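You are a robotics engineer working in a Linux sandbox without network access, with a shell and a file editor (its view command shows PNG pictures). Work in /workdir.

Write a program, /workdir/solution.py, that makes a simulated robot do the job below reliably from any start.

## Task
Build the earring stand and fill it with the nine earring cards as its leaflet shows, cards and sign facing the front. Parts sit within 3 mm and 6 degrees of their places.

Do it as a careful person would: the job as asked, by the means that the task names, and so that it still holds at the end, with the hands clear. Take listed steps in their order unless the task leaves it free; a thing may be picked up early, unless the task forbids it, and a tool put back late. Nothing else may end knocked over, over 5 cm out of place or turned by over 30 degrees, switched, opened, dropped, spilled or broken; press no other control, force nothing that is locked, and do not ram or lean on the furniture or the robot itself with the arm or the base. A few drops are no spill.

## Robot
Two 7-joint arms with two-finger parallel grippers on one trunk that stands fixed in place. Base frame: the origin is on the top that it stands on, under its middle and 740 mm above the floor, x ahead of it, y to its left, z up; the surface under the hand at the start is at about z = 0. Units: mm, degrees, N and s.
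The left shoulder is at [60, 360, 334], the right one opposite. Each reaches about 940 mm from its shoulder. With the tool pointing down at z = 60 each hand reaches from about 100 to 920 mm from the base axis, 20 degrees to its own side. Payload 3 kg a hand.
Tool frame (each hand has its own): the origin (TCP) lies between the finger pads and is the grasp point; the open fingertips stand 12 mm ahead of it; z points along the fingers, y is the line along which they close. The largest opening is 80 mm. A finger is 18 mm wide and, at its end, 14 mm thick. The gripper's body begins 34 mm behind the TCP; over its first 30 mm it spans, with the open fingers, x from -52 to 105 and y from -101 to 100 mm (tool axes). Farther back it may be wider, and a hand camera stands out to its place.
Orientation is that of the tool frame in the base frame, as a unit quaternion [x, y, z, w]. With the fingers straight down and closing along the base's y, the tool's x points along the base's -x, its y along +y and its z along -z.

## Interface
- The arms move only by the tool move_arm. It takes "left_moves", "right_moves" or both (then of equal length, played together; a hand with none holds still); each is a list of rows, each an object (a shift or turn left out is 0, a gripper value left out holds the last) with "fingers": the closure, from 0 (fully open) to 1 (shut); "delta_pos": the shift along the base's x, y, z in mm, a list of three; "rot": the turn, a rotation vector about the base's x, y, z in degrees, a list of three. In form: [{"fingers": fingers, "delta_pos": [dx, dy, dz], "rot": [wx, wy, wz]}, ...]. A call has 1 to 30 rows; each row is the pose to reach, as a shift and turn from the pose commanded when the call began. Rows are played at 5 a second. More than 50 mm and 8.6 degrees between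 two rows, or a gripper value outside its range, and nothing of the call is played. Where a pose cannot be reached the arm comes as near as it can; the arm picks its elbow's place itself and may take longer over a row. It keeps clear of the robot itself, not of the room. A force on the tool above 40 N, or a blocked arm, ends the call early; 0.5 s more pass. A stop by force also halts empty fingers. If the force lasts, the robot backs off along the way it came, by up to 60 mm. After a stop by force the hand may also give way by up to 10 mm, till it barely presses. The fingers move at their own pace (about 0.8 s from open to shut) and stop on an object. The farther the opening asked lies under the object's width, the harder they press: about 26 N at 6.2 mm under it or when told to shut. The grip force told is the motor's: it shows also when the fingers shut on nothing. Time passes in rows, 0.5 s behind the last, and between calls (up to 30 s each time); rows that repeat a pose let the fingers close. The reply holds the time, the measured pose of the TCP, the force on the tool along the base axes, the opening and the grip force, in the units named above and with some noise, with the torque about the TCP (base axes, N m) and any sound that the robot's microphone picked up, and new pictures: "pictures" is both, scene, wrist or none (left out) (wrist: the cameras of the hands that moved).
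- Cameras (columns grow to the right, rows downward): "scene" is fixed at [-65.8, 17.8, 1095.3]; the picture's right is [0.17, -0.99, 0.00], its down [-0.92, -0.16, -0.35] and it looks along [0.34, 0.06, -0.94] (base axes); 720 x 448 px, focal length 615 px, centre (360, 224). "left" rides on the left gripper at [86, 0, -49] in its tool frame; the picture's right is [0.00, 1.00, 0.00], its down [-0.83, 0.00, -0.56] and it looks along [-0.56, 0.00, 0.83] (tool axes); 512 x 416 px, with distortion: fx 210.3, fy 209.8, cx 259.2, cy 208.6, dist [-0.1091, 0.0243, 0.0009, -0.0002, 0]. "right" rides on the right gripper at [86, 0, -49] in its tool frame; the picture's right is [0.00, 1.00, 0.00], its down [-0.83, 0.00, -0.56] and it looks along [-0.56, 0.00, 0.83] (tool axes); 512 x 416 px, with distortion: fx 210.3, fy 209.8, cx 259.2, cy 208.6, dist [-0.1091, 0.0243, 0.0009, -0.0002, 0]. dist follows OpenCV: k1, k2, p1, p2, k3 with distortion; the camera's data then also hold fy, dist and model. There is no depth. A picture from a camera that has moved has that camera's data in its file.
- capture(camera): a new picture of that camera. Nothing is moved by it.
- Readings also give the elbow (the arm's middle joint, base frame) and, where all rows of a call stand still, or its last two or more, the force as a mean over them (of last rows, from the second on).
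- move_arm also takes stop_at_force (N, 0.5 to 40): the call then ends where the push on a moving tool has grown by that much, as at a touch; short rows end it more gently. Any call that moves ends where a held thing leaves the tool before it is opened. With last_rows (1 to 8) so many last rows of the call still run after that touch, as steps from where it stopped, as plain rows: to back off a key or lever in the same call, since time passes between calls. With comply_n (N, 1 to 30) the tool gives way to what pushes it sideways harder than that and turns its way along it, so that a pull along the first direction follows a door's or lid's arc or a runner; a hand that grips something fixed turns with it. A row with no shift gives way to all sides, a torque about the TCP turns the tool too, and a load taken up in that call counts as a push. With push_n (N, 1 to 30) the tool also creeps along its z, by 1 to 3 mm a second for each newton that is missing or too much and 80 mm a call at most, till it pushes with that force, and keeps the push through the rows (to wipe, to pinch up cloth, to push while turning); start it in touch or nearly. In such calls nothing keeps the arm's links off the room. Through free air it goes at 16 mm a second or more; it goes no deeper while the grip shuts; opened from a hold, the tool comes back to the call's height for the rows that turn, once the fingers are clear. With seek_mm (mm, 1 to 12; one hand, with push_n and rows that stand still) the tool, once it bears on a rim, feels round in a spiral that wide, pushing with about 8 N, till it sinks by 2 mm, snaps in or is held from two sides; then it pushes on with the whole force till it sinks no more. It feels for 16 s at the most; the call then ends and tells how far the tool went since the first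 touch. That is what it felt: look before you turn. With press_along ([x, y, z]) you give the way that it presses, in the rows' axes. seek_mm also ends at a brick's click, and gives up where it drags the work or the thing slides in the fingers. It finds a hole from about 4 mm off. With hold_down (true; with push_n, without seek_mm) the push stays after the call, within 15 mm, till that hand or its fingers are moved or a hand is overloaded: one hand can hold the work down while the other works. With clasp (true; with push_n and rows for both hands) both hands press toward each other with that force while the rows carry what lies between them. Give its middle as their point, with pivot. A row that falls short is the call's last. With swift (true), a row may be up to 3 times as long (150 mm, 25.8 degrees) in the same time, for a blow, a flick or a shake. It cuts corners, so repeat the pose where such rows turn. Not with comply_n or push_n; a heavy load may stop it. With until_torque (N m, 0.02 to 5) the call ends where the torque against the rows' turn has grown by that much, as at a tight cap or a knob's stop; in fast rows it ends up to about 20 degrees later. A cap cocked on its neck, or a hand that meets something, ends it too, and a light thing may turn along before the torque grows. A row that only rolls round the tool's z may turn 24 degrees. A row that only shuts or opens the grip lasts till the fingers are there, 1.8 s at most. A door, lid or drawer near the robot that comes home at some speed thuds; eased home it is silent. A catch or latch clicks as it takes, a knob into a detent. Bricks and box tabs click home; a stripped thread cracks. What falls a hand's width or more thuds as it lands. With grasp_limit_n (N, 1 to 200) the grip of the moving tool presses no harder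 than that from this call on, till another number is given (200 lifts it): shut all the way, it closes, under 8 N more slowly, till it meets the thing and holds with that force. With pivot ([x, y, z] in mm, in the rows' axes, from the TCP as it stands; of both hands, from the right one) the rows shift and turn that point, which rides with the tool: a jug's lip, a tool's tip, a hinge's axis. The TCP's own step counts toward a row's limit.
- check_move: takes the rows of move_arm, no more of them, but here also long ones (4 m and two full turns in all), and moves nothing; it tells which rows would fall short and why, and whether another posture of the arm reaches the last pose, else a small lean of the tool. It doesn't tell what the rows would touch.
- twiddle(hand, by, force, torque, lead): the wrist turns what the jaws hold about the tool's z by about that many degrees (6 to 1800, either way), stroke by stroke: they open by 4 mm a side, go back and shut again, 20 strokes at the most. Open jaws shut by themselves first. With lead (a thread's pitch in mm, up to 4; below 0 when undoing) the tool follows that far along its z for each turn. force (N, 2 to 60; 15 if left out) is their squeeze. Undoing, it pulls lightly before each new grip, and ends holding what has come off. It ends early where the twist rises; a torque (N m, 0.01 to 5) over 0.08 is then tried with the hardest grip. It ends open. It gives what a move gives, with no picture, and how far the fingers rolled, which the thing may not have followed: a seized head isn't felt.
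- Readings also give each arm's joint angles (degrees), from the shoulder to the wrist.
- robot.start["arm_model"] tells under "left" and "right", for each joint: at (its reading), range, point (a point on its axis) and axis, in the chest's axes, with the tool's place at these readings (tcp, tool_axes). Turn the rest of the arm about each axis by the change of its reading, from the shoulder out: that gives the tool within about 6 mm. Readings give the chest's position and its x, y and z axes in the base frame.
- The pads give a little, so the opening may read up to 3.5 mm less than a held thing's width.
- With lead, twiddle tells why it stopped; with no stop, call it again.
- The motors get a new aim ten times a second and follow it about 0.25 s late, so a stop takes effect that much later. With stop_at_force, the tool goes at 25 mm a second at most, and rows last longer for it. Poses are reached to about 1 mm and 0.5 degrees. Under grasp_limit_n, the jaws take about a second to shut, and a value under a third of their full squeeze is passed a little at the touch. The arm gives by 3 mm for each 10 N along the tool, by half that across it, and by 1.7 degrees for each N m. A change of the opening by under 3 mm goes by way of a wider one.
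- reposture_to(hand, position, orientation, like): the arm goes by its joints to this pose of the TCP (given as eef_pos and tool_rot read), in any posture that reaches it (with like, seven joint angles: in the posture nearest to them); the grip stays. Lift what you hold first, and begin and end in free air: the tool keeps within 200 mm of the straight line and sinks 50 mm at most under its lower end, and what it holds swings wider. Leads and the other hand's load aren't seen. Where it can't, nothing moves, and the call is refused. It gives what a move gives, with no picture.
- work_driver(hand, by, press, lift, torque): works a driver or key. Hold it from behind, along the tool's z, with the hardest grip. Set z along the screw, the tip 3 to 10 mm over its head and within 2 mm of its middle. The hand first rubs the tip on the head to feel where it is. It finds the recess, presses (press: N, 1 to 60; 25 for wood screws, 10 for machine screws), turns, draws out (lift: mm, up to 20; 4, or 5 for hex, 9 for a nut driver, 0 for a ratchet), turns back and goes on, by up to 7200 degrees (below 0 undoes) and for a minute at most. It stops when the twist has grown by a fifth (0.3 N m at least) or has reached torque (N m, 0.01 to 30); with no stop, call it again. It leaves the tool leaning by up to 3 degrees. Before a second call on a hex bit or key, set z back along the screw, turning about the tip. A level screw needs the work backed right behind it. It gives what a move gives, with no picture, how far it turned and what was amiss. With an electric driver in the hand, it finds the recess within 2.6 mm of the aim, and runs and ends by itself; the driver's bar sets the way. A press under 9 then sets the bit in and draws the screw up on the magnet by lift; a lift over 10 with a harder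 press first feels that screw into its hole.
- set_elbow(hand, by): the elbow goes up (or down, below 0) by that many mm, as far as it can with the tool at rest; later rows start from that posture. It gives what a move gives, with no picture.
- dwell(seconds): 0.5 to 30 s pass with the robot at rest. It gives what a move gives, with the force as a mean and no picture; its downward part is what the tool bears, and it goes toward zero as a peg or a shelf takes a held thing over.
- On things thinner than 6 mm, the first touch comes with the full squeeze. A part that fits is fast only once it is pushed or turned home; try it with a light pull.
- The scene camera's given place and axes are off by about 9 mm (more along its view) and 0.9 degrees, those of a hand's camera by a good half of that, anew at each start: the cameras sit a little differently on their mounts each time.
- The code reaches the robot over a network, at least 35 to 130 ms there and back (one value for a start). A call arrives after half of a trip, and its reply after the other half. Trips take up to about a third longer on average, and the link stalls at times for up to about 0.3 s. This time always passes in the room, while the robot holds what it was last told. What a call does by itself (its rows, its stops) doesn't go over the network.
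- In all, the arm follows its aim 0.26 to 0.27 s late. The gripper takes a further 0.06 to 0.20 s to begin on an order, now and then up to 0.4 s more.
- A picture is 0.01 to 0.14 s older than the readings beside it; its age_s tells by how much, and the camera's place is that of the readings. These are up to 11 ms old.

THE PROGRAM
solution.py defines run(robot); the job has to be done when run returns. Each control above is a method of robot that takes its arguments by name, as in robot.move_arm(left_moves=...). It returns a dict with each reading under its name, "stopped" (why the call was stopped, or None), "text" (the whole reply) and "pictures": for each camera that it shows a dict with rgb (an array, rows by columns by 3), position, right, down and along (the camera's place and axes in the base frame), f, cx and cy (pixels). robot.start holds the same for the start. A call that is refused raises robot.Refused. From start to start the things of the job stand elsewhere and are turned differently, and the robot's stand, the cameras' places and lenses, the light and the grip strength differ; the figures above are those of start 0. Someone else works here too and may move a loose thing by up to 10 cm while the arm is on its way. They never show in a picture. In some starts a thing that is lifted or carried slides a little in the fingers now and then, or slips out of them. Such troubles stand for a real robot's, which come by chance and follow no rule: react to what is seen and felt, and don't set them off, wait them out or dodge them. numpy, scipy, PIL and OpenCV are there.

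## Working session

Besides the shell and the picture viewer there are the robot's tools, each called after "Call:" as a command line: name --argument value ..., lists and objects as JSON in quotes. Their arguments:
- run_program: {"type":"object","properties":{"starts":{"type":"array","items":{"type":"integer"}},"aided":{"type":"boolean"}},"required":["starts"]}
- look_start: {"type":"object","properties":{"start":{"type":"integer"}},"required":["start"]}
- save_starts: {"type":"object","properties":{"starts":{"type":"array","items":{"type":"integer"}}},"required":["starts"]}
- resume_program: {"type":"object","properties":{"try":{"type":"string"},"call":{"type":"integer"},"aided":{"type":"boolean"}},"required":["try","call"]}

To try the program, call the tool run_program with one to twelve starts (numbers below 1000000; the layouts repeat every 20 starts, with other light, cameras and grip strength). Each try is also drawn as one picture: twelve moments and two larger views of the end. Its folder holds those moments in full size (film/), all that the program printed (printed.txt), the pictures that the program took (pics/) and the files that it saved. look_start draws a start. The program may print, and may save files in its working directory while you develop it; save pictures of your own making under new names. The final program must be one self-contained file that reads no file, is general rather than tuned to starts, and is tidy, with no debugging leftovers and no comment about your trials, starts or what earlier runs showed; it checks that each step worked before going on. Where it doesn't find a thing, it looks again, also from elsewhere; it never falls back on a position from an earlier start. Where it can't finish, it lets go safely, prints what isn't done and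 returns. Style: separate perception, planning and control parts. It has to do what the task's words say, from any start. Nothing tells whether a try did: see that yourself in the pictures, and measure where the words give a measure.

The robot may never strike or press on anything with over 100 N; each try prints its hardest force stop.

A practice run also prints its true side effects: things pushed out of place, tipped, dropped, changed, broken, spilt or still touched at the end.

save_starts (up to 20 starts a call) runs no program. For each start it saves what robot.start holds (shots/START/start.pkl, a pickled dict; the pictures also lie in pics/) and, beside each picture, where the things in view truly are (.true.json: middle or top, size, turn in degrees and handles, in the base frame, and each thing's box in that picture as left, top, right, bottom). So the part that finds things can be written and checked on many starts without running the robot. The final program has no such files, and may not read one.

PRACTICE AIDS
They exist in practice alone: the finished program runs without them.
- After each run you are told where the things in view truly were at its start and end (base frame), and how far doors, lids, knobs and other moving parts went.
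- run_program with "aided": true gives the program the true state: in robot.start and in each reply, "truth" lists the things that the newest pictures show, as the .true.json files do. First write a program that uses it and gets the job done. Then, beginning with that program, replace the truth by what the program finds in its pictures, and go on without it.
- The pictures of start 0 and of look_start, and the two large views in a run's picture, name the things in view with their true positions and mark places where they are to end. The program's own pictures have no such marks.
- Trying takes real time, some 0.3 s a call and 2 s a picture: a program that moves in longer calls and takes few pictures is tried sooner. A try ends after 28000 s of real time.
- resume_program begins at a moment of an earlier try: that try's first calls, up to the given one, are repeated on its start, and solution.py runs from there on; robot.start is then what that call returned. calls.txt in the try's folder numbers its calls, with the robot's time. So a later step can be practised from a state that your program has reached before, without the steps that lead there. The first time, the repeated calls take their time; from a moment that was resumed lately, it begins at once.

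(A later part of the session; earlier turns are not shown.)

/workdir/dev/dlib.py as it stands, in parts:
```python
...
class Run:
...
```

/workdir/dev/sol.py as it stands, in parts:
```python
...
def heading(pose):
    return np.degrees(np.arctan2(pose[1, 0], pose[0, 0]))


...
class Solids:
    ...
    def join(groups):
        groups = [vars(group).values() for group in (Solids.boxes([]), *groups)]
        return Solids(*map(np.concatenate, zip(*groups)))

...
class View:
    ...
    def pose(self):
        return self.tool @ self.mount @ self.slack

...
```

```bash
cd /workdir; cat dev/x_debug.py dev/x_job.py dev/x_tmp.py dev/dlib.py dev/ev.py dev/t4.py
```

```text
import os,re,pickle,time,traceback
np.set_printoptions(suppress=True,precision=2,linewidth=200)
DBG=dict(views=[],fits=[],marks=[],truth=[]); _out=open('dbg.txt','w')
def P(*a): print(re.sub(r'\[ ','[',re.sub(' +',' ',' '.join(map(str,a)))),file=_out,flush=True)
def _shape(s):
    for k,v in {**globals(),**CARDS}.items():
        if v is s: return k
    return tuple(np.c_[s.low,s.high].ravel())
def _things(T): return [(t.name,_shape(t.shape),t.pose.copy()) for t in T]
def snap(tag):
    sc=DBG.get('scene')
    if not sc: return
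    ix=lambda t: sc.things.index(t) if t in sc.things else None
    DBG.setdefault('snaps',[]).append(dict(tag=tag,things=_things(sc.things),carriers=[ix(t.carrier) for t in sc.things],fixtures=vars(sc.fixtures),place=DBG.get('place'),
        parts=[ix(p.part) for p in getattr(DBG.get('builder'),'places',[])],
        arms={h:dict(mount=a.mount.copy(),tool=a.tool,aim=a.aim,joints=a.joints,opening=a.opening,load=ix(a.load),grip=a.grip,grasp=a.grasp and vars(a.grasp),booked=a.booked) for h,a in sc.arms.items()}))
    return len(DBG['snaps'])-1
class _Robot:
    def __init__(s,r): s.r=r; s.start=r.start; s.Refused=r.Refused; s.n=0; s.t=0; s.last=r.start
    def __getattr__(s,k):
        def f(**kw):
            s.n+=1; rec=dict(n=s.n,k=k,kw=kw,before={h:s.last[h+'_joint angles'] for h in HANDS},snap=len(DBG.get('snaps',[]))-1); DBG.setdefault('calls',[]).append(rec)
            try: rep=getattr(s.r,k)(**kw)
            except s.r.Refused as e: P('REFUSED',s.n,k,str(e)[:200],kw.get('hand'),s.last.get(kw.get('hand','')+'_joint angles'),np.round(kw.get('like',0),1).tolist()); raise
            s.t=rep.get('t',s.t); s.last={**s.last,**rep}
            rec.update(after={h:s.last[h+'_joint angles'] for h in HANDS},t=s.t,stopped=rep.get('stopped'),short=re.findall('arm would meet [^;]*',rep['text']))
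            if k=='reposture_to' and not rep['stopped'] and np.abs(np.subtract(kw['like'],rec['after'][kw['hand']])).max()>4: P('NOTE unlike',s.n,np.round(kw['like']),np.round(rec['after'][kw['hand']]))
            if rep.get('stopped') and 'as much as was asked' not in rep['stopped']: P('STOPPED',s.n,k,rep['stopped'][:200])
            odd=[l for l in rep['text'].splitlines() if not l.startswith(('left_','right_','chest','t:','stopped','left joints allow','stops so far','right joints allow')) and k!='capture']
            if odd: P('TEXT',s.n,k,' | '.join(odd)[:200])
            if k=='capture' and 'truth' in rep: DBG['truth'].append((len(DBG['views']),rep['truth']))
            return rep
        return f
_look=Driver.look
def look(s,arm):
    v=_look(s,arm); v.index=len(DBG['views']); v.hand=arm.hand
    DBG['views'].append(dict(hand=arm.hand,call=s.robot.n,pic={k:x for k,x in v.picture.items() if k!='rgb'},tool=v.tool,cover=vars(v.cover))); DBG['scene']=s.scene
    return v
Driver.look=look
_locate=locate
def locate(freedom,views,things,anchors=(),*m,**k):
    T=list(dict.fromkeys([*freedom.things,*things,*anchors]))
    rec=dict(before=_things(T),n=len(freedom.things),frame=freedom.frame,spread=freedom.spread,views=[v.index for v in views],anchors=[T.index(a) for a in anchors],mounts=[v.mount.copy() for v in views],slack0=[v.slack for v in views])
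    a=_locate(freedom,views,things,anchors,*m,**k)
    rec.update(six=freedom.six,slack=[v.slack for v in views],agreed=a); DBG['fits'].append(rec)
    P(f'   fit{len(DBG["fits"])-1}',freedom.things[0].name,rec['views'],freedom.six,'agree %.2f doubt %.2f'%(a,freedom.doubt()))
    return a
def wrap(owner,name,show):
    f=getattr(owner,name) if owner else globals()[name]
    def g(*a,**k):
        r=f(*a,**k); show(r,*a,**k); return r
    setattr(owner,name,g) if owner else globals().__setitem__(name,g)
def debugged(main):
    def run(robot):
        r=_Robot(robot)
        try: main(r)
        except Exception as e: P('CRASH',traceback.format_exc()); print('CRASH',repr(e))
        finally:
            snap('end'); sc=DBG.pop('scene',None); DBG.pop('builder',None)
            if sc: DBG.update(things=_things(sc.things),mounts={h:a.mount for h,a in sc.arms.items()},start={k:v for k,v in robot.start.items() if k!='pictures'})
            P('END cpu %.0f s, %d views, %d calls, t %.0f'%(time.process_time(),len(DBG['views']),r.n,r.t))
            pickle.dump(DBG,open('dbg.pkl','wb'))
    return run
def _pre(owner,name,show):
    f=getattr(owner,name)
    def g(*a,**k):
        show(*a,**k)
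        try: return f(*a,**k)
        except Trouble as e:
            if not hasattr(e,'told'): e.told=1; P('TROUBLE in',name,e,'snap',snap('trouble'))
            raise
    setattr(owner,name,g)
_pre(Builder,'fill',lambda s,p:(DBG.update(place=p.name,builder=s),P('==',p.name,'call',s.driver.robot.n,'t',s.driver.robot.t,'snap',snap('fill'))))
_pre(Builder,'fetch',lambda *a:0); _pre(Builder,'deliver',lambda *a:0)
wrap(Builder,'hover_over',lambda r,*a:P('  plan',r[0].name,r[0].pose[:3,3],r[1].hand,'grasp',r[2].pose[:3,3],r[2].pose[:3,2],r[2].rock,'cost %.1f'%r[3].cost,r[3].postures[1].round()))
def _glide(r,s,arm,goal,pace=12,guard=None,**k):
    if guard: P('  glide',s.robot.n,arm.hand[0],'TOUCH' if r else '','togo',(goal-arm.tool)[:3,3],'off',(arm.tool-arm.aim)[:3,3],six_of(arm.tool@inverse(arm.aim))[3:],'F',s.robot.last[arm.hand+'_wrist_force'],'w',arm.opening)
wrap(Driver,'glide',_glide)
wrap(Driver,'grip',lambda r,s,arm,p,g:P('  grip',r,arm.opening,'F',s.robot.last[arm.hand+'_wrist_force']))
wrap(Router,'route',lambda r,s,g: r is None and P('  NOROUTE',s.start.round(),g.round().tolist(),'snap',snap('noroute')))
wrap(Driver,'look_at',lambda r,s,arm,*a,**k: r is None and P('  NOVIEW',arm.hand,'snap',snap('noview')))
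run=debugged(run)
wrap(Driver,'circle_down',lambda r,s,arm:P('  circle off',(arm.tool-arm.aim)[:3,3],'F',s.robot.last[arm.hand+'_wrist_force']))
_ov=Builder.own_view
def ov(s,arm):
    v=_ov(s,arm); o=[]
    for t in s.scene.things:
        if t.carrier is None and t.name!='leaflet' and t is not arm.load:
            g=s.scene.group(t); sh=v.shows(carry(t.pose,t.shape.inner),solids_of(u for u in s.scene.things if u not in g)).mean()
            if sh>.5: o.append('%s %.1f %.0f %.2f'%(t.name[:5],sh,length(t.middle-v.pose[:3,3]),agreement(g,[v],s.scene.things)))
    P('  SEEN',v.index,'; '.join(o)); return v
Builder.own_view=ov
def ml(r,s,arm,views):
    if len(arm.load.shape.marks): P('  MARK',arm.load.name,[marked_share(arm.load,views,s.scene.things,y) for y in(0,180)])
wrap(Builder,'measure_load',ml)
def brun(s):
    sign=[t for t in s.scene.things if t.shape is SIGN][0]
    m=[marked_share(sign,s.survey.views,s.scene.things,y) for y in(0,180)]; P('MARK survey',m,'clutter',len(s.scene.fixtures.middle)-4)
    if (m[0] is not None and m[0]<.3): sign.pose=sign.pose@turn(z=180)
    for p in s.places:
        if any(b.part is None for b in p.bearers): continue
        held=None
        try: s.fill(p)
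        except Slipped as e:
            part=e.part; P('SLIP at',part.pose[:3,3]); s.scene.things.remove(part)
            for a in s.scene.arms.values(): a.booked=()
            for a in s.scene.arms.values(): s.driver.make_way_for(a)
            for a in s.scene.arms.values(): s.driver.set_fingers(a,80)
            for v in itertools.islice(s.survey.from_above(part.middle),4): P('SLIPVIEW',v.index,[(t['centre'],t['tilt']) for t in DBG['truth'][-1][1] if part.name.split()[0] in t['name']])
        except Trouble as e:
            if any(a.load for a in s.scene.arms.values()): break
    for p in s.places:
        if p.part: P('FINAL',p.name,six_of(inverse(s.base.pose@p.local)@p.sitting()))
Builder.run=brun
import os; os.environ['OMP_NUM_THREADS']=os.environ['OPENBLAS_NUM_THREADS']='1'
import sys,pickle,json,time,glob
sys.path.insert(0,'/workdir/dev')
import sol
from sol import *
from mont import mont
from layouts import truth
np.set_printoptions(suppress=True,precision=2,linewidth=200)
def true_things(T):
    out=[]
    for t in T:
        n=t['name']; yaw=t['yaw']+90
        if 'cheek' in n: sh=CHEEK
        elif 'post' in n: sh=POST
        elif 'rail' in n: sh=RAIL
        elif 'earring sign' in n: sh=SIGN
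        elif 'earring card' in n: sh=CARDS[[k for k in CARDS if k in n][0]]
        elif 'stand base' in n: sh=BASE
        elif 'parts block' in n: sh=HOLDER
        elif 'card block' in n: sh=RACK
        else: continue
        out.append(Thing(n,sh,shift(*t['centre'])@turn(z=yaw)@turn(y=-t['tilt'] if 'earring card' in n else 0)@shift(*-sh.middle)))
    return out
def views_of(run):
    L=pickle.load(open(f'/workdir/runs/{run}/log.pkl','rb')); M={h:GIVEN_MOUNT.copy() for h in HANDS}; V=[]
    for e in L:
        p=e['pic'];h=e['hand']
        ax=Rotation.from_matrix(np.transpose([p[k] for k in('right','down','along')])).as_matrix()
        if 'read' in e:
            r=e['read'];o=OTHER[h]
            tool=pose_of(r[h+'_eef_pos'],ax@GIVEN_MOUNT[:3,:3].T); ot=pose_of(r[o+'_eef_pos'],Rotation.from_quat(r[o+'_tool_rot']).as_matrix())
            cover=Solids.join([Solids.join([HAND,finger_solids(r[h+'_width'])]).at(tool),hand_solids(r[o+'_width']).at(ot)])
        else: tool=pose_of(e['eef'][:3,3],ax@GIVEN_MOUNT[:3,:3].T); cover=Solids(**e['cover'])
        V.append(View(p,tool,M[h],cover)); V[-1].hand=h; V[-1].name=e['name']
    return V,M
def draw(view,subjects,things,sc=2,crop=True,pad=25,label=''):
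    im=cv2.resize(np.clip(view.picture['rgb'][...,::-1]*(150/np.exp(view.table_colour[1])),0,255).astype('u1'),None,fx=sc,fy=sc,interpolation=cv2.INTER_CUBIC); P=[]
    for t in subjects:
        l=Outline(t,view,things)
        if not len(l.point): continue
        l.measure(2.); m=l.misses(); P+=list(l.pixel)
        for p,w,e in zip(l.pixel,l.worth,m):
            c=(0,255,0) if w>.3 and abs(e)<.7 else (0,255,255) if w>.3 and abs(e)<1.3 else (0,0,255)
            q=np.round((p+.5)*sc-.5).astype(int); im[q[1],q[0]]=c
            if sc>=2: im[q[1]:q[1]+2,q[0]:q[0]+2]=c
    if crop and P:
        lo=np.maximum((np.min(P,0)-pad)*sc,0).astype(int);hi=((np.max(P,0)+pad)*sc).astype(int); im=im[lo[1]:hi[1],lo[0]:hi[0]]
    if view.pose[2,1]>0: im=im[::-1,::-1]
    im=im.copy(); cv2.putText(im,label,(3,14),0,.5,(0,255,255),1)
    return im
FLAT=lambda a,b:(a,a,0,0,0,b)
def face_rows(t,v,T):
    l=Outline(t,v,T)
    if not len(l.point): return []
    l.measure(2.); e=t.shape.edges; rows=[]; m=l.misses()
    for i in np.flatnonzero(l.worth>.5):
        k=np.flatnonzero((length(e.point-l.local[0][i])<1e-6))[0]; r={}
        for n in e.normals[k]:
            a=np.abs(n).argmax()
            key=('xyz'[a]+'+-'[int(n[a]<0)],round(e.point[k][a],2)) if abs(n[a])>.9999 and t.shape is not POST or a==2 else ('r',0)
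            r[key]=r.get(key,0)+(dot(n,l.local[2][i])*l.scale[i])*(np.sign(n[a]) if key[0]!='r' else .5 if t.shape is POST else 1)
        rows.append((r,m[i]))
    return rows
def faces(rows):
    keys=sorted({k for r,_ in rows for k in r}); A=np.array([[r.get(k,0) for k in keys] for r,_ in rows]); b=np.array([m for _,m in rows]); x=np.zeros(len(keys))
    for c in(2,1,.5,.5):
        w=1/(1+((b-A@x)/c)**2); H=(A.T*w)@A+np.eye(len(keys))*.3; x=np.linalg.solve(H,(A.T*w)@b)
    sd=np.sqrt(np.diag(np.linalg.inv(H)))
    print('  '.join(f'{k[0]}{k[1]:g}>{k[1]+d:.2f}' for k,d,s in zip(keys,x,sd) if s<.5))
def shape_of(k): return Shape('white',[k]) if isinstance(k,tuple) else CARDS[k] if k in CARDS else getattr(sol,k)
def things_of(L): return [Thing(n,shape_of(k),p.copy()) for n,k,p in L]
class Run:
    def __init__(s,n):
        s.dir='/workdir/runs/%03d_start%d'%tuple(map(int,n.split('_'))); s.d=pickle.load(open(s.dir+'/dbg.pkl','rb')); s.startno=int(s.dir.split('start')[1])
        s.pics=sorted((f for f in glob.glob(s.dir+'/pics/*.png') if '/000_' not in f),key=lambda f:int(os.path.basename(f).split('_')[0]))
        s.mounts=s.d['mounts']; s.things=things_of(s.d['things'])
    def view(s,i,mount=None):
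        e=s.d['views'][i]; v=View(dict(e['pic'],rgb=cv2.imread(s.pics[i])[...,::-1].copy()),e['tool'],s.mounts[e['hand']] if mount is None else mount,Solids(**e['cover'])); v.hand=e['hand']; v.index=i%len(s.pics); return v
    def fit(s,k,after=True):
        r=s.d['fits'][k]; T=things_of(r['before']); V=[s.view(i,m) for i,m in zip(r['views'],r['mounts'])]; f=Freedom(T[:r['n']],r['frame'],r['spread'])
        for v,sl in zip(V,r['slack' if after else 'slack0']): v.slack=sl
        if after: f.set(r['six'])
        return f,V,T,[T[i] for i in r['anchors']]
    def snap(s,k):
        class R: start=s.d['start']
        e=s.d['snaps'][k]; d=Driver(R); sc=d.scene; sc.things=things_of(e['things']); sc.fixtures=Solids(**e['fixtures'])
        g=lambda i:None if i is None else sc.things[i]
        for t,c in zip(sc.things,e['carriers']): t.carrier=g(c)
        for h,a in e['arms'].items(): vars(sc.arms[h]).update(a,load=g(a['load']),grasp=a['grasp'] and Grasp(**a['grasp']))
        places=leaflet_places(sc.things[0]) if sc.things else []
        for p,i in zip(places,e['parts']): p.part=g(i)
        return sc,places,next((p for p in places if p.name==e['place']),None)
def show_fits(r,ks,cols=4,W=400,H=330,after=True):
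    ims=[]
    for k in ks:
        f,V,T,A=r.fit(k,after)
        for v in V:
            im=draw(v,f.things,T,sc=3,pad=30); c=min(W/im.shape[1],H/im.shape[0]); im=cv2.resize(im,None,fx=c,fy=c,interpolation=cv2.INTER_AREA)
            cv2.putText(im,f'{k}/{v.index}',(3,14),0,.5,(0,255,255),1); ims.append(im)
    mont(ims,cols,'/workdir/view/a.png')
def show_views(r,ks,cols=3,c=1):
    ims=[]
    for k in ks:
        v=r.view(k); ims.append(cv2.resize(draw(v,[],[],sc=1,label=f'{v.index} {v.hand}'),None,fx=c,fy=c,interpolation=cv2.INTER_AREA))
    mont(ims,cols,'/workdir/view/a.png')
import sys,glob,re,collections
n=sys.argv[1]; D=[f'runs/{n}_start{s}' for s in sys.argv[2:]] or sorted(glob.glob(f'runs/{n}_start*'),key=lambda d:int(d.split('start')[1]))
for d in D:
    L=open(d+'/dbg.txt').read().splitlines(); c=lambda k:sum(k in l for l in L)
    print('===',d.split('start')[1],'refused',c('REFUSED'),'noroute',c('NOROUTE'),'noview',c('NOVIEW'),*[l[4:] for l in L if l.startswith('END')])
    ev=collections.OrderedDict(); p='survey'
    for l in L:
        if l.startswith('=='): p=re.sub(r'card on the | call.*','',l[3:])
        elif re.match('STOPPED|TEXT|TROUBLE|SLIP |CRASH|NOTE',l):
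            l=re.sub(r'\|? ?hardest press.*|hand out of reach.*?: the arm would|; the commanded.*|; short by.*| to the place of the .*(?= snap)|stopped in row \d+ ','',l)
            if len(l.split())>3 or l.startswith(('CRASH','NOTE')): ev.setdefault((p,re.sub(r'[\d.]+','',l)),[]).append(l)
    for (p,_),v in list(ev.items())[:14]: print(f'  [{p}]',v[0][:130],f'x{len(v)}' if len(v)>1 else '')
from dlib import *
class R: pass
runs=['12_0','12_1','11_2']+[f'12_{s}' for s in range(3,10)]+[f'13_{s}' for s in (10,12,13,14,15,16,17,18)]+['11_19','16_11']
for n in (sys.argv[1:] or runs):
    r=Run(n); rb=R(); rb.start=r.d['start']; d=Driver(rb); sc=d.scene; sc.fixtures=fixtures(739)
    sc.things=[t for t in r.things if t.name!='leaflet']+Chart([r.view(i) for i in range(4)]).leaflets(); base=sc.things[0]
    if abs(heading(base.pose))>90: base.pose=spun(base.pose,180)
    for a in sc.arms.values(): a.joints=a.parked; a.tool=a.chain.tools(a.joints)[0]
    if r.startno in(1,9,15,16):
        s=[t for t in sc.things if t.shape is SIGN][0]; s.pose=s.pose@turn(z=180)
    out=[];t0=time.time()
    for p in leaflet_places(base):
        c=[]
        for t in sc.things:
            if t.shape is p.shape and t.carrier is not base:
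                x=next(transfers(sc,t,p),None)
                if x: c.append((x,t))
        if not c and os.environ.get('WHY'):
            for t in sc.things:
                if t.shape is p.shape and t.carrier is not base:
                    for arm in sc.arms.values():
                        q=Reacher(sc,arm,t); H=HANDLING[t.shape]; G=H.grasps
                        fr=[bool(q.fetch(g)) for g in G]; dr=[bool(q.delivery(p,g)) for g in G]
                        print('   ',p.name,t.pose[:2,3].round(),round(heading(t.pose)),arm.hand[0],sum(fr),'|',sum(dr),'base',base.pose[:2,3].round())
        if not c:
            out.append('NONE'); t=[t for t in sc.things if t.shape is p.shape and t.carrier is not base][0]
        else:
            (cost,(_,arm,g,f)),t=min(c,key=lambda e:e[0][0]); out.append('%s%.0f/%.0f'%(arm.hand[0],cost,np.degrees(np.arccos(-g.pose[2,2])))+('R%d'%g.rock if g.rock else ''))
        t.pose=p.seat()@turn(y=-4 if p.leans[0] else 0); t.carrier=base; p.part=t
    print(n,' '.join(out),round(time.time()-t0))
```

```bash
cd /workdir; ls runs | tr '\n' ' '; ls runs/017_start26; cat dev/layouts.py dev/mont.py dev/gaps.py dev/fr.py; dev/py dev/ev.py 017
```

```text
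003_start5 004_start0 006_start0 007_start0 008_start0 009_start0 010_start2 011_start19 011_start2 012_start0 012_start1 012_start3 012_start4 012_start5 012_start6 012_start7 012_start8 012_start9 013_start10 013_start11 013_start12 013_start13 013_start14 013_start15 013_start16 013_start17 013_start18 014_start3 014_start7 015_start3 015_start7 016_start1 016_start11 016_start3 016_start4 016_start6 016_start9 017_start10 017_start16 017_start17 017_start19 017_start21 017_start26 017_start3 017_start31 017_start4 017_start5 017_start8 017_start9 018_start19 019_start19 020_start16 021_start16 calls.txt
dbg.pkl
dbg.txt
film
film.png
pics
printed.txt
solution.py
import json,pickle,numpy as np
def truth(s):
    seen={}
    for c in ['scene','left','right']:
        d=json.load(open(f'/workdir/shots/{s}/pics/000_{c}.true.json'))
        for t in d['things']:
            seen[(t['name'],tuple(t['centre']))]=t
    return list(seen.values())
if __name__=='__main__':
  for s in range(20):
    T=truth(s); d=pickle.load(open(f'shots/{s}/start.pkl','rb'))
    g=lambda n:[(int(t['centre'][0]),int(t['centre'][1]),int(t['yaw'])) for t in T if n in t['name']]
    print(s,'cheek',g('cheek'),'rail',g('rail'),'sign',g('earring sign'))
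    print('    pink',g('pink'),'nyellow',len(g('yellow')),'ndaisy',len(g('daisy')),'tilt',set(t['tilt'] for t in T if 'card' in t['name']), 'z',set(t['foot_top_z'][0] for t in T))
    print('    L',d['left_eef_pos'],d['left_tool_rot'],'R',d['right_eef_pos'],'cam',d['pictures']['scene']['position'],d['pictures']['scene']['f'], d['arm_model']['left']['point'][0],d['arm_model']['right']['point'][0],d['chest position'])
    p=d['pictures']['left'];print('    ',{k:v for k,v in p.items() if k in('f','fy','cx','cy','dist','along')}, np.round(np.array(p['position'])-d['left_eef_pos'],1))
import sys,pickle,cv2,numpy as np
def mont(ims,cols,out):
    ims=list(ims)
    H=max(i.shape[0] for i in ims);W=max(i.shape[1] for i in ims)
    ims=[cv2.copyMakeBorder(i,0,H-i.shape[0],0,W-i.shape[1],0) for i in ims]
    while len(ims)%cols: ims.append(ims[0]*0)
    cv2.imwrite(out,np.vstack([np.hstack(ims[i:i+cols]) for i in range(0,len(ims),cols)]))
if __name__=='__main__':
    L=pickle.load(open(sys.argv[1]+'/log.pkl','rb')); sc=float(sys.argv[2]); cols=int(sys.argv[3])
    ims=[]
    for i in map(int,sys.argv[4:]):
        im=L[i]['pic']['rgb'][::-1,::-1,::-1][66:]
        im=cv2.resize(im,None,fx=sc,fy=sc,interpolation=cv2.INTER_CUBIC); cv2.putText(im,f"{i} {L[i]['name']}",(5,20),0,.6,(0,255,255),1); ims.append(im)
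    mont(ims,cols,'/workdir/view/a.png')
from dlib import *
NAMES='sh sh up80 up160 up240 el el f300 f220 f140 f140 f70 f70 w w w l-35 l20 l65'.split()
def near_list(sc,arm,J,k=4):
    ch=arm.chain; b=ch.balls(J)[0]; T=ch.tools(J)[0]; o=sc.partner(arm); g=hand_solids(arm.opening).at(T)
    oth=[('Ofoot%d'%i,x) for i,x in enumerate(o.chain.foot())]+[('O'+n,x) for n,x in zip(NAMES,o.chain.balls(o.joints)[0])]
    own=[('foot%d'%i,x) for i,x in enumerate(ch.foot())]+list(zip(NAMES[:5],b[:5]))
    out=[]; mast=Solids.boxes([(-70,45,-45,45,0,1200)]); GN='h0 h1 h2 knob cam cam2 f f f f f f'.split()
    for n,x in oth+own:
        for i in range(0 if n[0]=='O' else 9,len(b)): out.append((length(b[i,:3]-x[:3])-b[i,3]-x[3],NAMES[i],n))
        d=g.distances(x[None,:3])[0]-x[3]; out.append((d.min(),GN[d.argmin()],n))
    out+=[(d,n,'mast') for d,n in zip(mast.distances(b[:,:3])[:,0]-b[:,3],NAMES)]+[(d,n,'mast') for d,n in zip(g.gaps(mast,300),GN)]
    return ' '.join('%s~%s:%d'%(a,c,d) for d,a,c in sorted(out)[:k])
if __name__=='__main__':
  for n,ks in(('17_3',(12,13)),('17_4',(14,15)),('17_17',(14,15,16,21,23,24,25))):
    r=Run(n)
    for k in ks:
        sc,_,_=r.snap(k); a=sc.arms['right']; print(n,k,a.joints.round(),a.tool[:3,3].round(),near_list(sc,a,a.joints))
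  sc,_,_=Run('17_19').snap(0); a=sc.arms['right']
  for j in([24,-15,-5,165,74,51,-35],[17.1,5.2,3.2,164,105.2,58.8,-25.5],[-80,56.9,86.9,166.2,-25.3,14.2,37.5]): print(a.chain.tools(j)[0][:3,3],near_list(sc,a,np.array(j,float)))
  T=a.chain.tools([-80,56.9,86.9,166.2,-25.3,14.2,37.5])[0]; j=nearest_posture(a.chain,T,np.array([24,-15,-5,165,74,51,-35.])); print(j,near_list(sc,a,j))
# fr.py RUN x0 y0 x1 y1 scale frames... : crops of film frames
import sys,glob,cv2
from mont import mont
n,s=sys.argv[1].split('_'); F=sorted(glob.glob('/workdir/runs/%03d_start%s/film/*.png'%(int(n),s))+glob.glob('/workdir/runs/%03d_start%s/film/*.jpg'%(int(n),s))); x0,y0,x1,y1=map(int,sys.argv[2:6]); c=float(sys.argv[6])
mont([cv2.resize(cv2.imread(F[int(k)])[y0:y1,x0:x1],None,fx=c,fy=c,interpolation=cv2.INTER_CUBIC) for k in sys.argv[7:]],3,'/workdir/view/a.png')
=== 3 refused 23 noroute 2 noview 0 cpu 68 s, 91 views, 485 calls, t 788
  [middle top rail] TEXT 222 move_arm left  meet the robot's body 
  [middle middle rail] TEXT 330 move_arm right  meet the robot's body x3
  [middle middle rail] TROUBLE in fetch the right hand did not get through snap 12 x3
  [middle middle rail] TROUBLE in fill no part snap 15 
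  [middle bottom rail] TROUBLE in deliver the middle card on the bottom rail does not go in snap 19 
=== 4 refused 35 noroute 0 noview 0 cpu 62 s, 83 views, 500 calls, t 830
  [middle bottom rail] TROUBLE in fetch no hand can bring a part snap 13 x3
  [middle bottom rail] TEXT 444 move_arm right  meet the robot's body x15
  [middle bottom rail] TROUBLE in fill no part snap 16 
  [right bottom rail] TROUBLE in deliver there is no way snap 18 
=== 5 refused 0 noroute 0 noview 0 cpu 16 s, 26 views, 114 calls, t 200
  [left cheek] STOPPED 68 move_arm (left hand): the held thing left the tool 
  [left cheek] TROUBLE in fetch the cheek slipped out of the fingers snap 1 
  [left cheek] SLIP at [321.76 -244.27 53.8 ] 
  [right cheek] TROUBLE in deliver the stand is not where it was snap 3 
=== 8 refused 3 noroute 6 noview 0 cpu 63 s, 90 views, 474 calls, t 822
  [top rail] STOPPED 187 move_arm (right hand): the held thing left the tool 
  [top rail] TROUBLE in fetch the rail slipped out of the fingers snap 8 
  [top rail] SLIP at [351.8 -296.64 49.5 ] 
  [middle middle rail] STOPPED 241 move_arm (left hand): the arm was blocked (arm near the robot's body) 
=== 9 refused 1 noroute 1 noview 0 cpu 23 s, 37 views, 187 calls, t 316
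  [top rail] TROUBLE in deliver there is no way snap 6 
=== 10 refused 0 noroute 3 noview 0 cpu 56 s, 79 views, 391 calls, t 691
  [right middle rail] TROUBLE in deliver the right hand did not get through snap 14 
=== 16 refused 5 noroute 0 noview 0 cpu 54 s, 68 views, 336 calls, t 585
  [right top rail] TROUBLE in deliver the right card on the top rail does not go in snap 8 
=== 17 refused 235 noroute 2 noview 0 cpu 81 s, 98 views, 1008 calls, t 1487
  [top rail] TROUBLE in fetch the rail has been moved snap 7 x2
  [middle middle rail] TEXT 358 move_arm right  meet the robot's body x38
  [middle middle rail] TEXT 367 move_arm right  meet the other arm x9
  [middle middle rail] TROUBLE in fetch no hand can bring a part snap 14 x3
  [middle middle rail] TROUBLE in fill no part snap 17 
  [middle bottom rail] TEXT 635 move_arm right  meet the robot's body 
  [middle bottom rail] TROUBLE in fetch the right hand did not get through snap 21 
  [middle bottom rail] TEXT 643 move_arm right  meet the other arm 
  [right bottom rail] TEXT 676 move_arm right  meet the robot's body x45
  [right bottom rail] TROUBLE in fetch no hand can bring a part snap 23 x3
  [right bottom rail] TEXT 824 move_arm right  meet the other arm x7
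  [right bottom rail] TROUBLE in fill no part snap 26 
=== 19 refused 0 noroute 0 noview 0 cpu 37 s, 47 views, 235 calls, t 427
  [left cheek] STOPPED 74 reposture_to stopped (right hand): the arm was blocked (hand on something outside) x6
  [left cheek] TEXT 74 reposture_to the right wrist leant on something, up to 40 N 
  [left cheek] TEXT 76 reposture_to the right wrist leant on something, up to 45 N  x7
  [left cheek] TEXT 91 dwell the right wrist leant on something, up to 9 N  
  [left cheek] TEXT 94 move_arm the right wrist leant on something, up to 6 N  x2
  [right cheek] TROUBLE in fetch the parts block is not to be found snap 2 
  [right cheek] TROUBLE in fetch the cheek is not where it was snap 3 
  [right cheek] TROUBLE in fetch no hand can bring a part snap 4 
  [right cheek] TROUBLE in fill no part snap 5 
  [left post] TROUBLE in fetch the post has been moved snap 7 
  [left post] TROUBLE in fetch the fingers missed the post snap 8 
=== 21 refused 1 noroute 5 noview 0 cpu 32 s, 37 views, 185 calls, t 328
  [top rail] TROUBLE in deliver there is no way snap 10 
=== 26 refused 3 noroute 9 noview 0 cpu 89 s, 101 views, 554 calls, t 953
  [left top rail] TEXT 217 move_arm left  meet the robot's body 
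=== 31 refused 15 noroute 0 noview 0 cpu 23 s, 31 views, 162 calls, t 250
  [right cheek] TROUBLE in fetch no hand can bring a part snap 2 x3
  [right cheek] TROUBLE in fill no part snap 5 
  [sign] TROUBLE in fetch no hand can bring a part snap 9 x3
  [sign] TROUBLE in fill no part snap 12 
```

View /workdir/runs/017_start26/film.png

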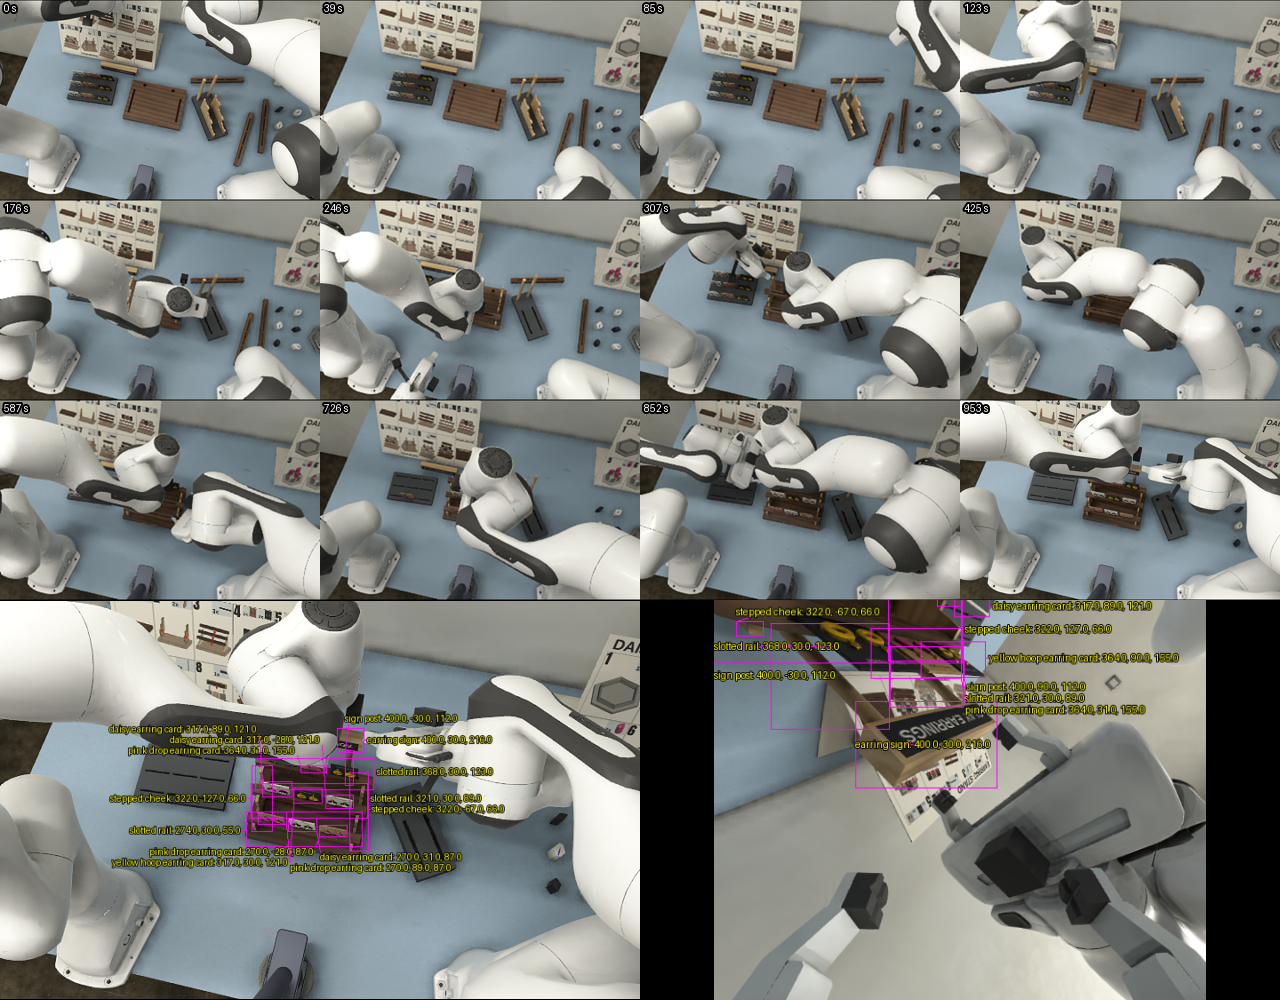

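```bash
cd /workdir; cat > dev/lay.py <<'E'
from dlib import *
RUNS=['12_0','12_1','11_2']+[f'12_{s}' for s in range(3,10)]+['13_10','16_11']+[f'13_{s}' for s in (12,13,14,15,16,17,18)]+['11_19']
if __name__=='__main__':
  for n in RUNS:
    r=Run(n)
    print(r.startno,' '.join('%s(%d,%d,%d)'%(t.name[:5],*t.pose[:2,3],heading(t.pose)) for t in r.things if t.name in('base','parts block','card block','rail','sign')), 'sh',r.d['start']['arm_model']['left']['point'][0])
E
dev/py dev/lay.py
```

```text
0 base(330,80,0) parts(307,-116,4) card (283,310,3) rail(286,-339,-78) rail(390,-254,-87) rail(345,-209,-90) sign(428,361,-17) sh [60.0, 360.0, 0.0]
1 base(330,-69,0) parts(343,-263,-9) card (268,179,-1) rail(318,-499,83) rail(374,-407,80) rail(380,-352,-88) sign(420,164,23) sh [60.0, 360.0, 0.0]
2 base(329,430,0) parts(244,229,4) card (227,700,13) rail(607,181,70) rail(317,16,77) rail(370,155,-90) sign(380,717,-7) sh [60.0, 360.0, 0.0]
3 base(330,80,0) parts(350,-114,3) card (298,327,-11) rail(242,-202,-85) rail(316,-250,-89) rail(311,-333,73) sign(448,297,-12) sh [60.0, 360.0, 0.0]
4 base(330,-69,0) parts(382,-268,-5) card (225,190,-22) rail(269,-477,-81) rail(354,-395,-89) rail(362,-353,-86) sign(417,157,6) sh [60.0, 360.0, 0.0]
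5 base(330,-69,0) parts(345,-267,-1) card (241,207,2) rail(392,-480,-72) rail(351,-402,-89) rail(382,-356,87) sign(407,199,-13) sh [60.0, 360.0, 0.0]
6 base(330,30,0) parts(330,-193,30) card (347,304,3) rail(267,-340,80) rail(494,-202,13) rail(337,-413,-90) sign(457,217,0) sh [60.0, 360.0, 0.0]
7 base(329,29,0) parts(390,-155,2) card (347,318,-14) rail(410,-308,-80) rail(309,-391,-79) rail(359,-248,-86) sign(459,275,0) sh [60.0, 360.0, 0.0]
8 base(330,-20,0) parts(304,-224,0) card (323,223,9) rail(236,-352,-86) rail(392,-427,71) rail(350,-298,86) sign(442,261,2) sh [60.0, 360.0, 0.0]
9 base(329,-69,-179) parts(324,-268,0) card (244,199,-6) rail(355,-395,-90) rail(325,-477,66) rail(295,-344,84) sign(433,207,24) sh [60.0, 360.0, 0.0]
10 base(329,-20,-179) parts(444,-220,-2) card (331,252,15) rail(354,-351,-87) rail(412,-305,-91) rail(318,-437,83) sign(473,195,-8) sh [60.0, 360.0, 0.0]
11 base(280,79,0) parts(214,-142,8) card (294,358,-15) rail(540,15,-24) rail(442,-222,-88) rail(494,-151,84) sign(410,325,0) sh [60.0, 360.0, 0.0]
12 base(330,430,0) parts(243,241,3) card (254,676,0) rail(309,68,-82) rail(305,-16,86) rail(349,148,81) sign(464,634,-2) sh [60.0, 360.0, 0.0]
13 base(330,-69,0) parts(254,-255,-5) card (263,179,20) rail(491,-191,9) rail(360,-483,-74) rail(363,-352,79) sign(460,203,0) sh [60.0, 360.0, 0.0]
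14 base(330,330,0) parts(224,147,-5) card (278,565,8) rail(243,-115,-88) rail(336,-8,80) rail(354,70,-89) sign(402,629,-6) sh [60.0, 360.0, 0.0]
15 base(329,329,0) parts(231,109,-12) card (275,604,8) rail(545,126,10) rail(383,-98,82) rail(351,6,-88) sign(424,541,-31) sh [60.0, 360.0, 0.0]
16 base(330,30,0) parts(340,-152,-5) card (298,316,-9) rail(380,-366,76) rail(316,-253,-87) rail(409,-300,87) sign(428,306,13) sh [60.0, 360.0, 0.0]
17 base(329,30,0) parts(375,-160,11) card (282,309,-22) rail(354,-295,-90) rail(358,-384,-72) rail(354,-247,-90) sign(440,305,0) sh [60.0, 360.0, 0.0]
18 base(329,-19,0) parts(258,-202,2) card (243,257,15) rail(362,-343,-86) rail(393,-286,83) rail(347,-434,83) sign(445,191,-5) sh [60.0, 360.0, 0.0]
19 base(329,-69,0) parts(385,-257,-8) card (223,185,-30) rail(190,-474,-87) rail(535,-399,-89) rail(357,-347,-84) sign(381,246,-5) sh [60.0, 360.0, 0.0]
```

```bash
cd /workdir; sed -n '/== top rail/,/== left card on the top/p' runs/017_start17/dbg.txt | cut -c1-170 | head -30; echo; sed -n '/== top rail/,/FINAL/p' runs/017_start9/dbg.txt | cut -c1-200; echo;  sed -n '/== top rail/,/FINAL/p' runs/017_start21/dbg.txt | cut -c1-200; echo; sed -n '/== right card on the middle/,/FINAL/p' runs/017_start10/dbg.txt | cut -c1-150
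```

```text
== top rail call 166 t 299.4 snap 6
 plan rail [358.66 -384.95 -0. ] right grasp [0. 20. 17.5] [0. -0.14 -0.99] 0.0 cost 0.5 [-2. 16. -3. 162. -13. 9. -9.]
 SEEN 36 parts 0.7 290 0.55; rail 1.0 154 0.02
 fit68 rail [36] [56.9 35.01 -0. 0. 0. -0.53] agree 0.66 doubt 0.91
TROUBLE in fetch the rail has been moved snap 7
 plan rail [415.56 -349.94 -0. ] right grasp [0. 0. 17.5] [0. 0. -1.] 0.0 cost 0.1 [2. 19. -0. 160. 0. 1. -15.]
 SEEN 37 parts 0.7 255 0.67; rail 1.0 158 0.50
 fit69 rail [37] [31.55 8.42 0. -0. 0. -0.03] agree 0.95 doubt 0.77
TROUBLE in fetch the rail has been moved snap 8
 plan rail [447.11 -341.52 -0. ] right grasp [0. 0. 17.5] [0. 0. -1.] 0.0 cost 0.1 [2. 21. 0. 155. -1. 4. -13.]
 SEEN 38 parts 0.5 243 0.70; rail 1.0 158 0.86
 fit70 rail [38] [-1.19 -0.51 0. -0. 0. 0.04] agree 0.94 doubt 0.72
 glide 184 r togo [-1.07 0.17 -0.3 ] off [1.07 -0.17 0.3 ] [0.11 0.02 -0.15] F [0.8, 0.2, -0.7] w 31.2
 grip True 17.5 F [0.0, -0.6, -0.6]
 fit71 base [40, 39] [-0.59 -0.29 0. 0. -0. 0.03] agree 0.91 doubt 0.49
 fit72 rail [40, 39] [-0.53 -0.11 -0.39 -0.06 -0.15 -0.03] agree 0.90 doubt 0.63
 glide 194 r togo [-0.29 0.1 -0.49] off [0.29 -0.1 0.49] [0.13 -0.1 -0.05] F [-0.2, 0.3, -0.6] w 17.5
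 glide 195 r TOUCH togo [-0.29 -0.1 -1.99] off [0.29 0.1 -0. ] [0.13 -0.1 -0.05] F [0.3, 0.1, 0.1] w 17.5
 SEEN 41 base 1.0 234 0.87; card 0.6 438 0.93; sign 1.0 427 0.82
 SEEN 42 base 0.9 309 0.92
 fit73 base [41, 42] [0.23 0.05 0. -0. 0. 0.01] agree 0.90 doubt 0.47
 fit74 rail [41, 42] [0.21 0.41 0.19 0.04 0.5 -0.01] agree 0.93 doubt 0.47
== left card on the top rail call 200 t 354.1 snap 9

== top rail call 171 t 287.6 snap 4
 plan rail [295.36 -344.95 0. ] right grasp [0. -40. 17.5] [0. -0.14 -0.99] 0.0 cost 4.2 [-55. 23. 37. 160. -122. 13. 105.]
 SEEN 36 parts 0.7 126 0.78; rail 0.8 89 0.72
 fit69 rail [36] [-0.2 -0.51 0. -0. -0. 0.16] agree 0.86 doubt 0.66
 glide 184 r togo [0.28 0.32 0.4 ] off [-0.28 -0.32 -0.4 ] [-0.09 0.09 0.2 ] F [0.4, 0.6, -0.4] w 32.0
 grip True 18.1 F [-0.5, -0.2, -0.4]
REFUSED 187 reposture_to it found no way there; nothing moved right [-53.5, 11.6, 35.2, 164.4, -108.7, 5.1, 94.6] [-39.9, -22.8, -3.7, 166.0, -100.0, 68.6, -15.8]
 NOROUTE [-54. 12. 35. 164. -109. 5. 95.] [29.0, -1.0, 18.0, 150.0, 13.0, 25.0, -55.0] snap 5
TROUBLE in deliver there is no way to the place of the top rail snap 6
FINAL left cheek [0.55 0.02 0.2 0.09 -0.18 0.02]

== top rail call 169 t 294.8 snap 7
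 NOROUTE [49. 2. 2. 149. -15. 42. -27.] [-52.0, 14.0, 33.0, 162.0, -101.0, 4.0, -101.0] snap 8
 plan rail [380.21 -353.22 -0. ] right grasp [0. 0. 17.5] [0. 0.28 -0.96] 0.0 cost 3.4 [-66. 31. 46. 156. -132. 19. -77.]
 SEEN 36 parts 0.6 200 0.78; rail 1.0 163 0.94
 fit69 rail [36] [0.49 0.05 0. 0. -0. 0.23] agree 0.94 doubt 0.74
 glide 183 r togo [-0.6 0.53 -0.2 ] off [0.6 -0.53 0.2 ] [-0.01 0.13 -0.21] F [-0.1, 0.1, -0.4] w 31.8
 grip True 17.6 F [0.6, 0.0, 1.7]
 NOROUTE [-64. 12. 47. 159. -121. 4. -80.] [73.0, 2.0, -27.0, 143.0, -14.0, 48.0, -33.0] snap 9
TROUBLE in deliver there is no way to the place of the top rail snap 10
FINAL left cheek [0.07 0.05 0.08 0.09 -0.19 0.07]

== right card on the middle rail call 328 t 583.2 snap 13
 plan daisy card [315.48 308.95 5. ] right grasp [0. 0. 67.] [0. 0. -1.] 0.0 cost 0.8 [56. 50. 17. 84. -18. 48. -27.]
 SEEN 66 card 1.0 177 0.88
 fit96 card block [66] [0.07 -0.17 0. -0. -0. -0.08] agree 0.91 doubt 0.70
 glide 341 r togo [-0.17 0.1 0.2 ] off [0.17 -0.1 -0.2 ] [0.21 0.27 -0.14] F [-0.5, 0.0, -0.3] w 21.9
 grip True 1.3 F [0.1, -0.1, -0.5]
 fit97 base [68, 67] [0.31 0.62 0. -0. -0. -0.06] agree 0.84 doubt 0.53
 fit98 daisy card [68, 67] [-0.14 -1.16 0.08 0.24 0.23 1.73] agree 0.87 doubt 0.76
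 MARK daisy card [np.float64(0.014814814814814814), None]
 glide 352 r togo [0.9 -0.11 0.26] off [-0.9 0.11 -0.26] [-0.16 -0.15 -0.2 ] F [-0.5, 0.2, 0.2] w 1.3
 glide 353 r TOUCH togo [-2.32 -0.41 -11.45] off [-0.23 0.41 0.05] [0.09 -0.3 -0.04] F [0.0, -0.1, -0.1] w 1.3
 circle off [0.07 -0.19 0.45] F [1.3, 0.4, 0.9]
 glide 355 r TOUCH togo [-2.82 -0.01 -9.95] off [0.27 0.01 0.35] [0.18 -0.54 -0.2 ] F [0.7, 0.1, 0.7] w 1.3
 fit99 base [69, 70] [-0.19 0.11 0. -0. -0. 0.06] agree 0.83 doubt 0.53
 fit100 daisy card [69, 70] [-0.01 -0.07 0.54 -0.05 -0.1 0.1 ] agree 0.79 doubt 0.80
 MARK daisy card [np.float64(0.044444444444444446), None]
 glide 359 r togo [0.15 -0.05 -0.89] off [-0.15 0.05 0.89] [0.27 -0.9 0.13] F [0.4, 0.3, -0.6] w 1.3
 glide 360 r TOUCH togo [-2. -0.65 -9.12] off [-0.06 0.65 0.01] [0.22 -1.55 -0.04] F [1.1, 0.4, -0.4] w 1.3
 circle off [-0.06 0.05 1.51] F [0.3, 0.7, 2.2]
 glide 362 r TOUCH togo [-2.1 -0.15 -8.82] off [0.04 0.15 1.51] [0.39 -1.71 -0.28] F [0.8, -0.5, -0.4] w 1.3
 fit101 base [71, 72] [0.16 -0.16 0. -0. 0. 0. ] agree 0.77 doubt 0.53
 fit102 daisy card [71, 72] [0.03 0. -0.32 -0.03 -0.1 0.14] agree 0.84 doubt 0.72
 MARK daisy card [np.float64(0.02962962962962963), None]
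 glide 366 r togo [-0.07 0.29 -1.01] off [0.07 -0.29 1.01] [-0.18 -2.09 0.15] F [-0.2, 0.2, -1.0] w 1.3
 glide 367 r TOUCH togo [-2.31 0.29 -9.23] off [0.22 -0.29 -0.05] [0.1 -2.45 0.07] F [0.0, -0.1, 0.7] w 1.3
 circle off [0.22 0.11 1.25] F [0.1, 0.1, 2.4]
 glide 369 r TOUCH togo [-2.31 -0.31 -8.73] off [0.22 0.31 1.25] [0.19 -2.69 -0.25] F [1.4, -0.8, 1.5] w 1.3
 fit103 base [73, 74] [0.07 -0.05 0. 0. 0. 0.05] agree 0.75 doubt 0.53
 fit104 daisy card [73, 74] [0.02 -0.04 -0.07 -0.01 0.04 0.07] agree 0.85 doubt 0.67
 MARK daisy card [np.float64(0.037037037037037035), None]
 glide 373 r togo [-0.28 -0.5 -1.38] off [0.28 0.5 1.38] [-0.04 -3.05 0.02] F [-0.2, -0.3, 0.3] w 1.3
 glide 374 r TOUCH togo [-2.01 -0.5 -9.3 ] off [-0.07 0.5 0.02] [0.08 -3.74 -0.14] F [-0.7, -0.3, 0.9] w 1.3
 circle off [0.53 0.8 1.32] F [-1.3, -0.1, 3.6]
 glide 376 r TOUCH togo [-2.41 -0.7 -8.8 ] off [0.33 0.7 1.32] [0.08 -3.73 -0.22] F [-0.8, 0.1, 0.7] w 1.3
 fit105 base [75, 76] [0.46 -0.13 0. 0. 0. 0.11] agree 0.77 doubt 0.53
 fit106 daisy card [75, 76] [0.04 -0.01 0.02 -0.21 0.21 0.04] agree 0.85 doubt 0.71
 MARK daisy card [np.float64(0.059259259259259255), None]
 glide 380 r togo [-0.8 -0.87 -1.16] off [0.8 0.87 1.16] [0.26 -4.14 -0.21] F [0.3, 0.6, 0.0] w 1.3
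 glide 381 r TOUCH togo [-2.63 -0.68 -8.99] off [0.59 0.67 -0.13] [-0.03 -4.56 -0.06] F [0.0, 0.3, 0.2] w 1.3
 circle off [0.29 0.27 1.37] F [-0.1, -0.5, 2.3]
 glide 383 r TOUCH togo [-2.13 -0.38 -8.59] off [0.09 0.37 1.27] [0.22 -4.96 -0.22] F [0.0, -1.0, 0.9] w 1.3
 fit107 base [77, 78] [-0.2 0.12 0. 0. 0. 0.01] agree 0.81 doubt 0.53
 fit108 daisy card [77, 78] [0.03 -0.06 0.09 -0.03 -0.03 0.09] agree 0.84 doubt 0.70
 MARK daisy card [np.float64(0.05185185185185185), None]
 glide 387 r togo [-1.47 -0.02 -1.27] off [1.47 0.02 1.27] [0.15 -5.25 -0.23] F [-0.2, 0.6, 0.0] w 1.3
 glide 388 r TOUCH togo [-2.7 -0.73 -10.6 ] off [0.3 0.73 -0.07] [0.1 -5.74 -0.32] F [-0.7, 1.0, 1.5] w 1.3
 circle off [1.3 0.03 1.63] F [-1.0, 0.2, 4.8]
 glide 390 r TOUCH togo [-3.7 -0.33 -10.6 ] off [1.3 0.33 1.73] [0.02 -5.99 0.08] F [0.1, -0.9, 1.7] w 1.3
TROUBLE in deliver the right hand did not get through snap 14
FINAL left cheek [0.02 0.28 0.12 -0.09 -0.13 0.07]
```

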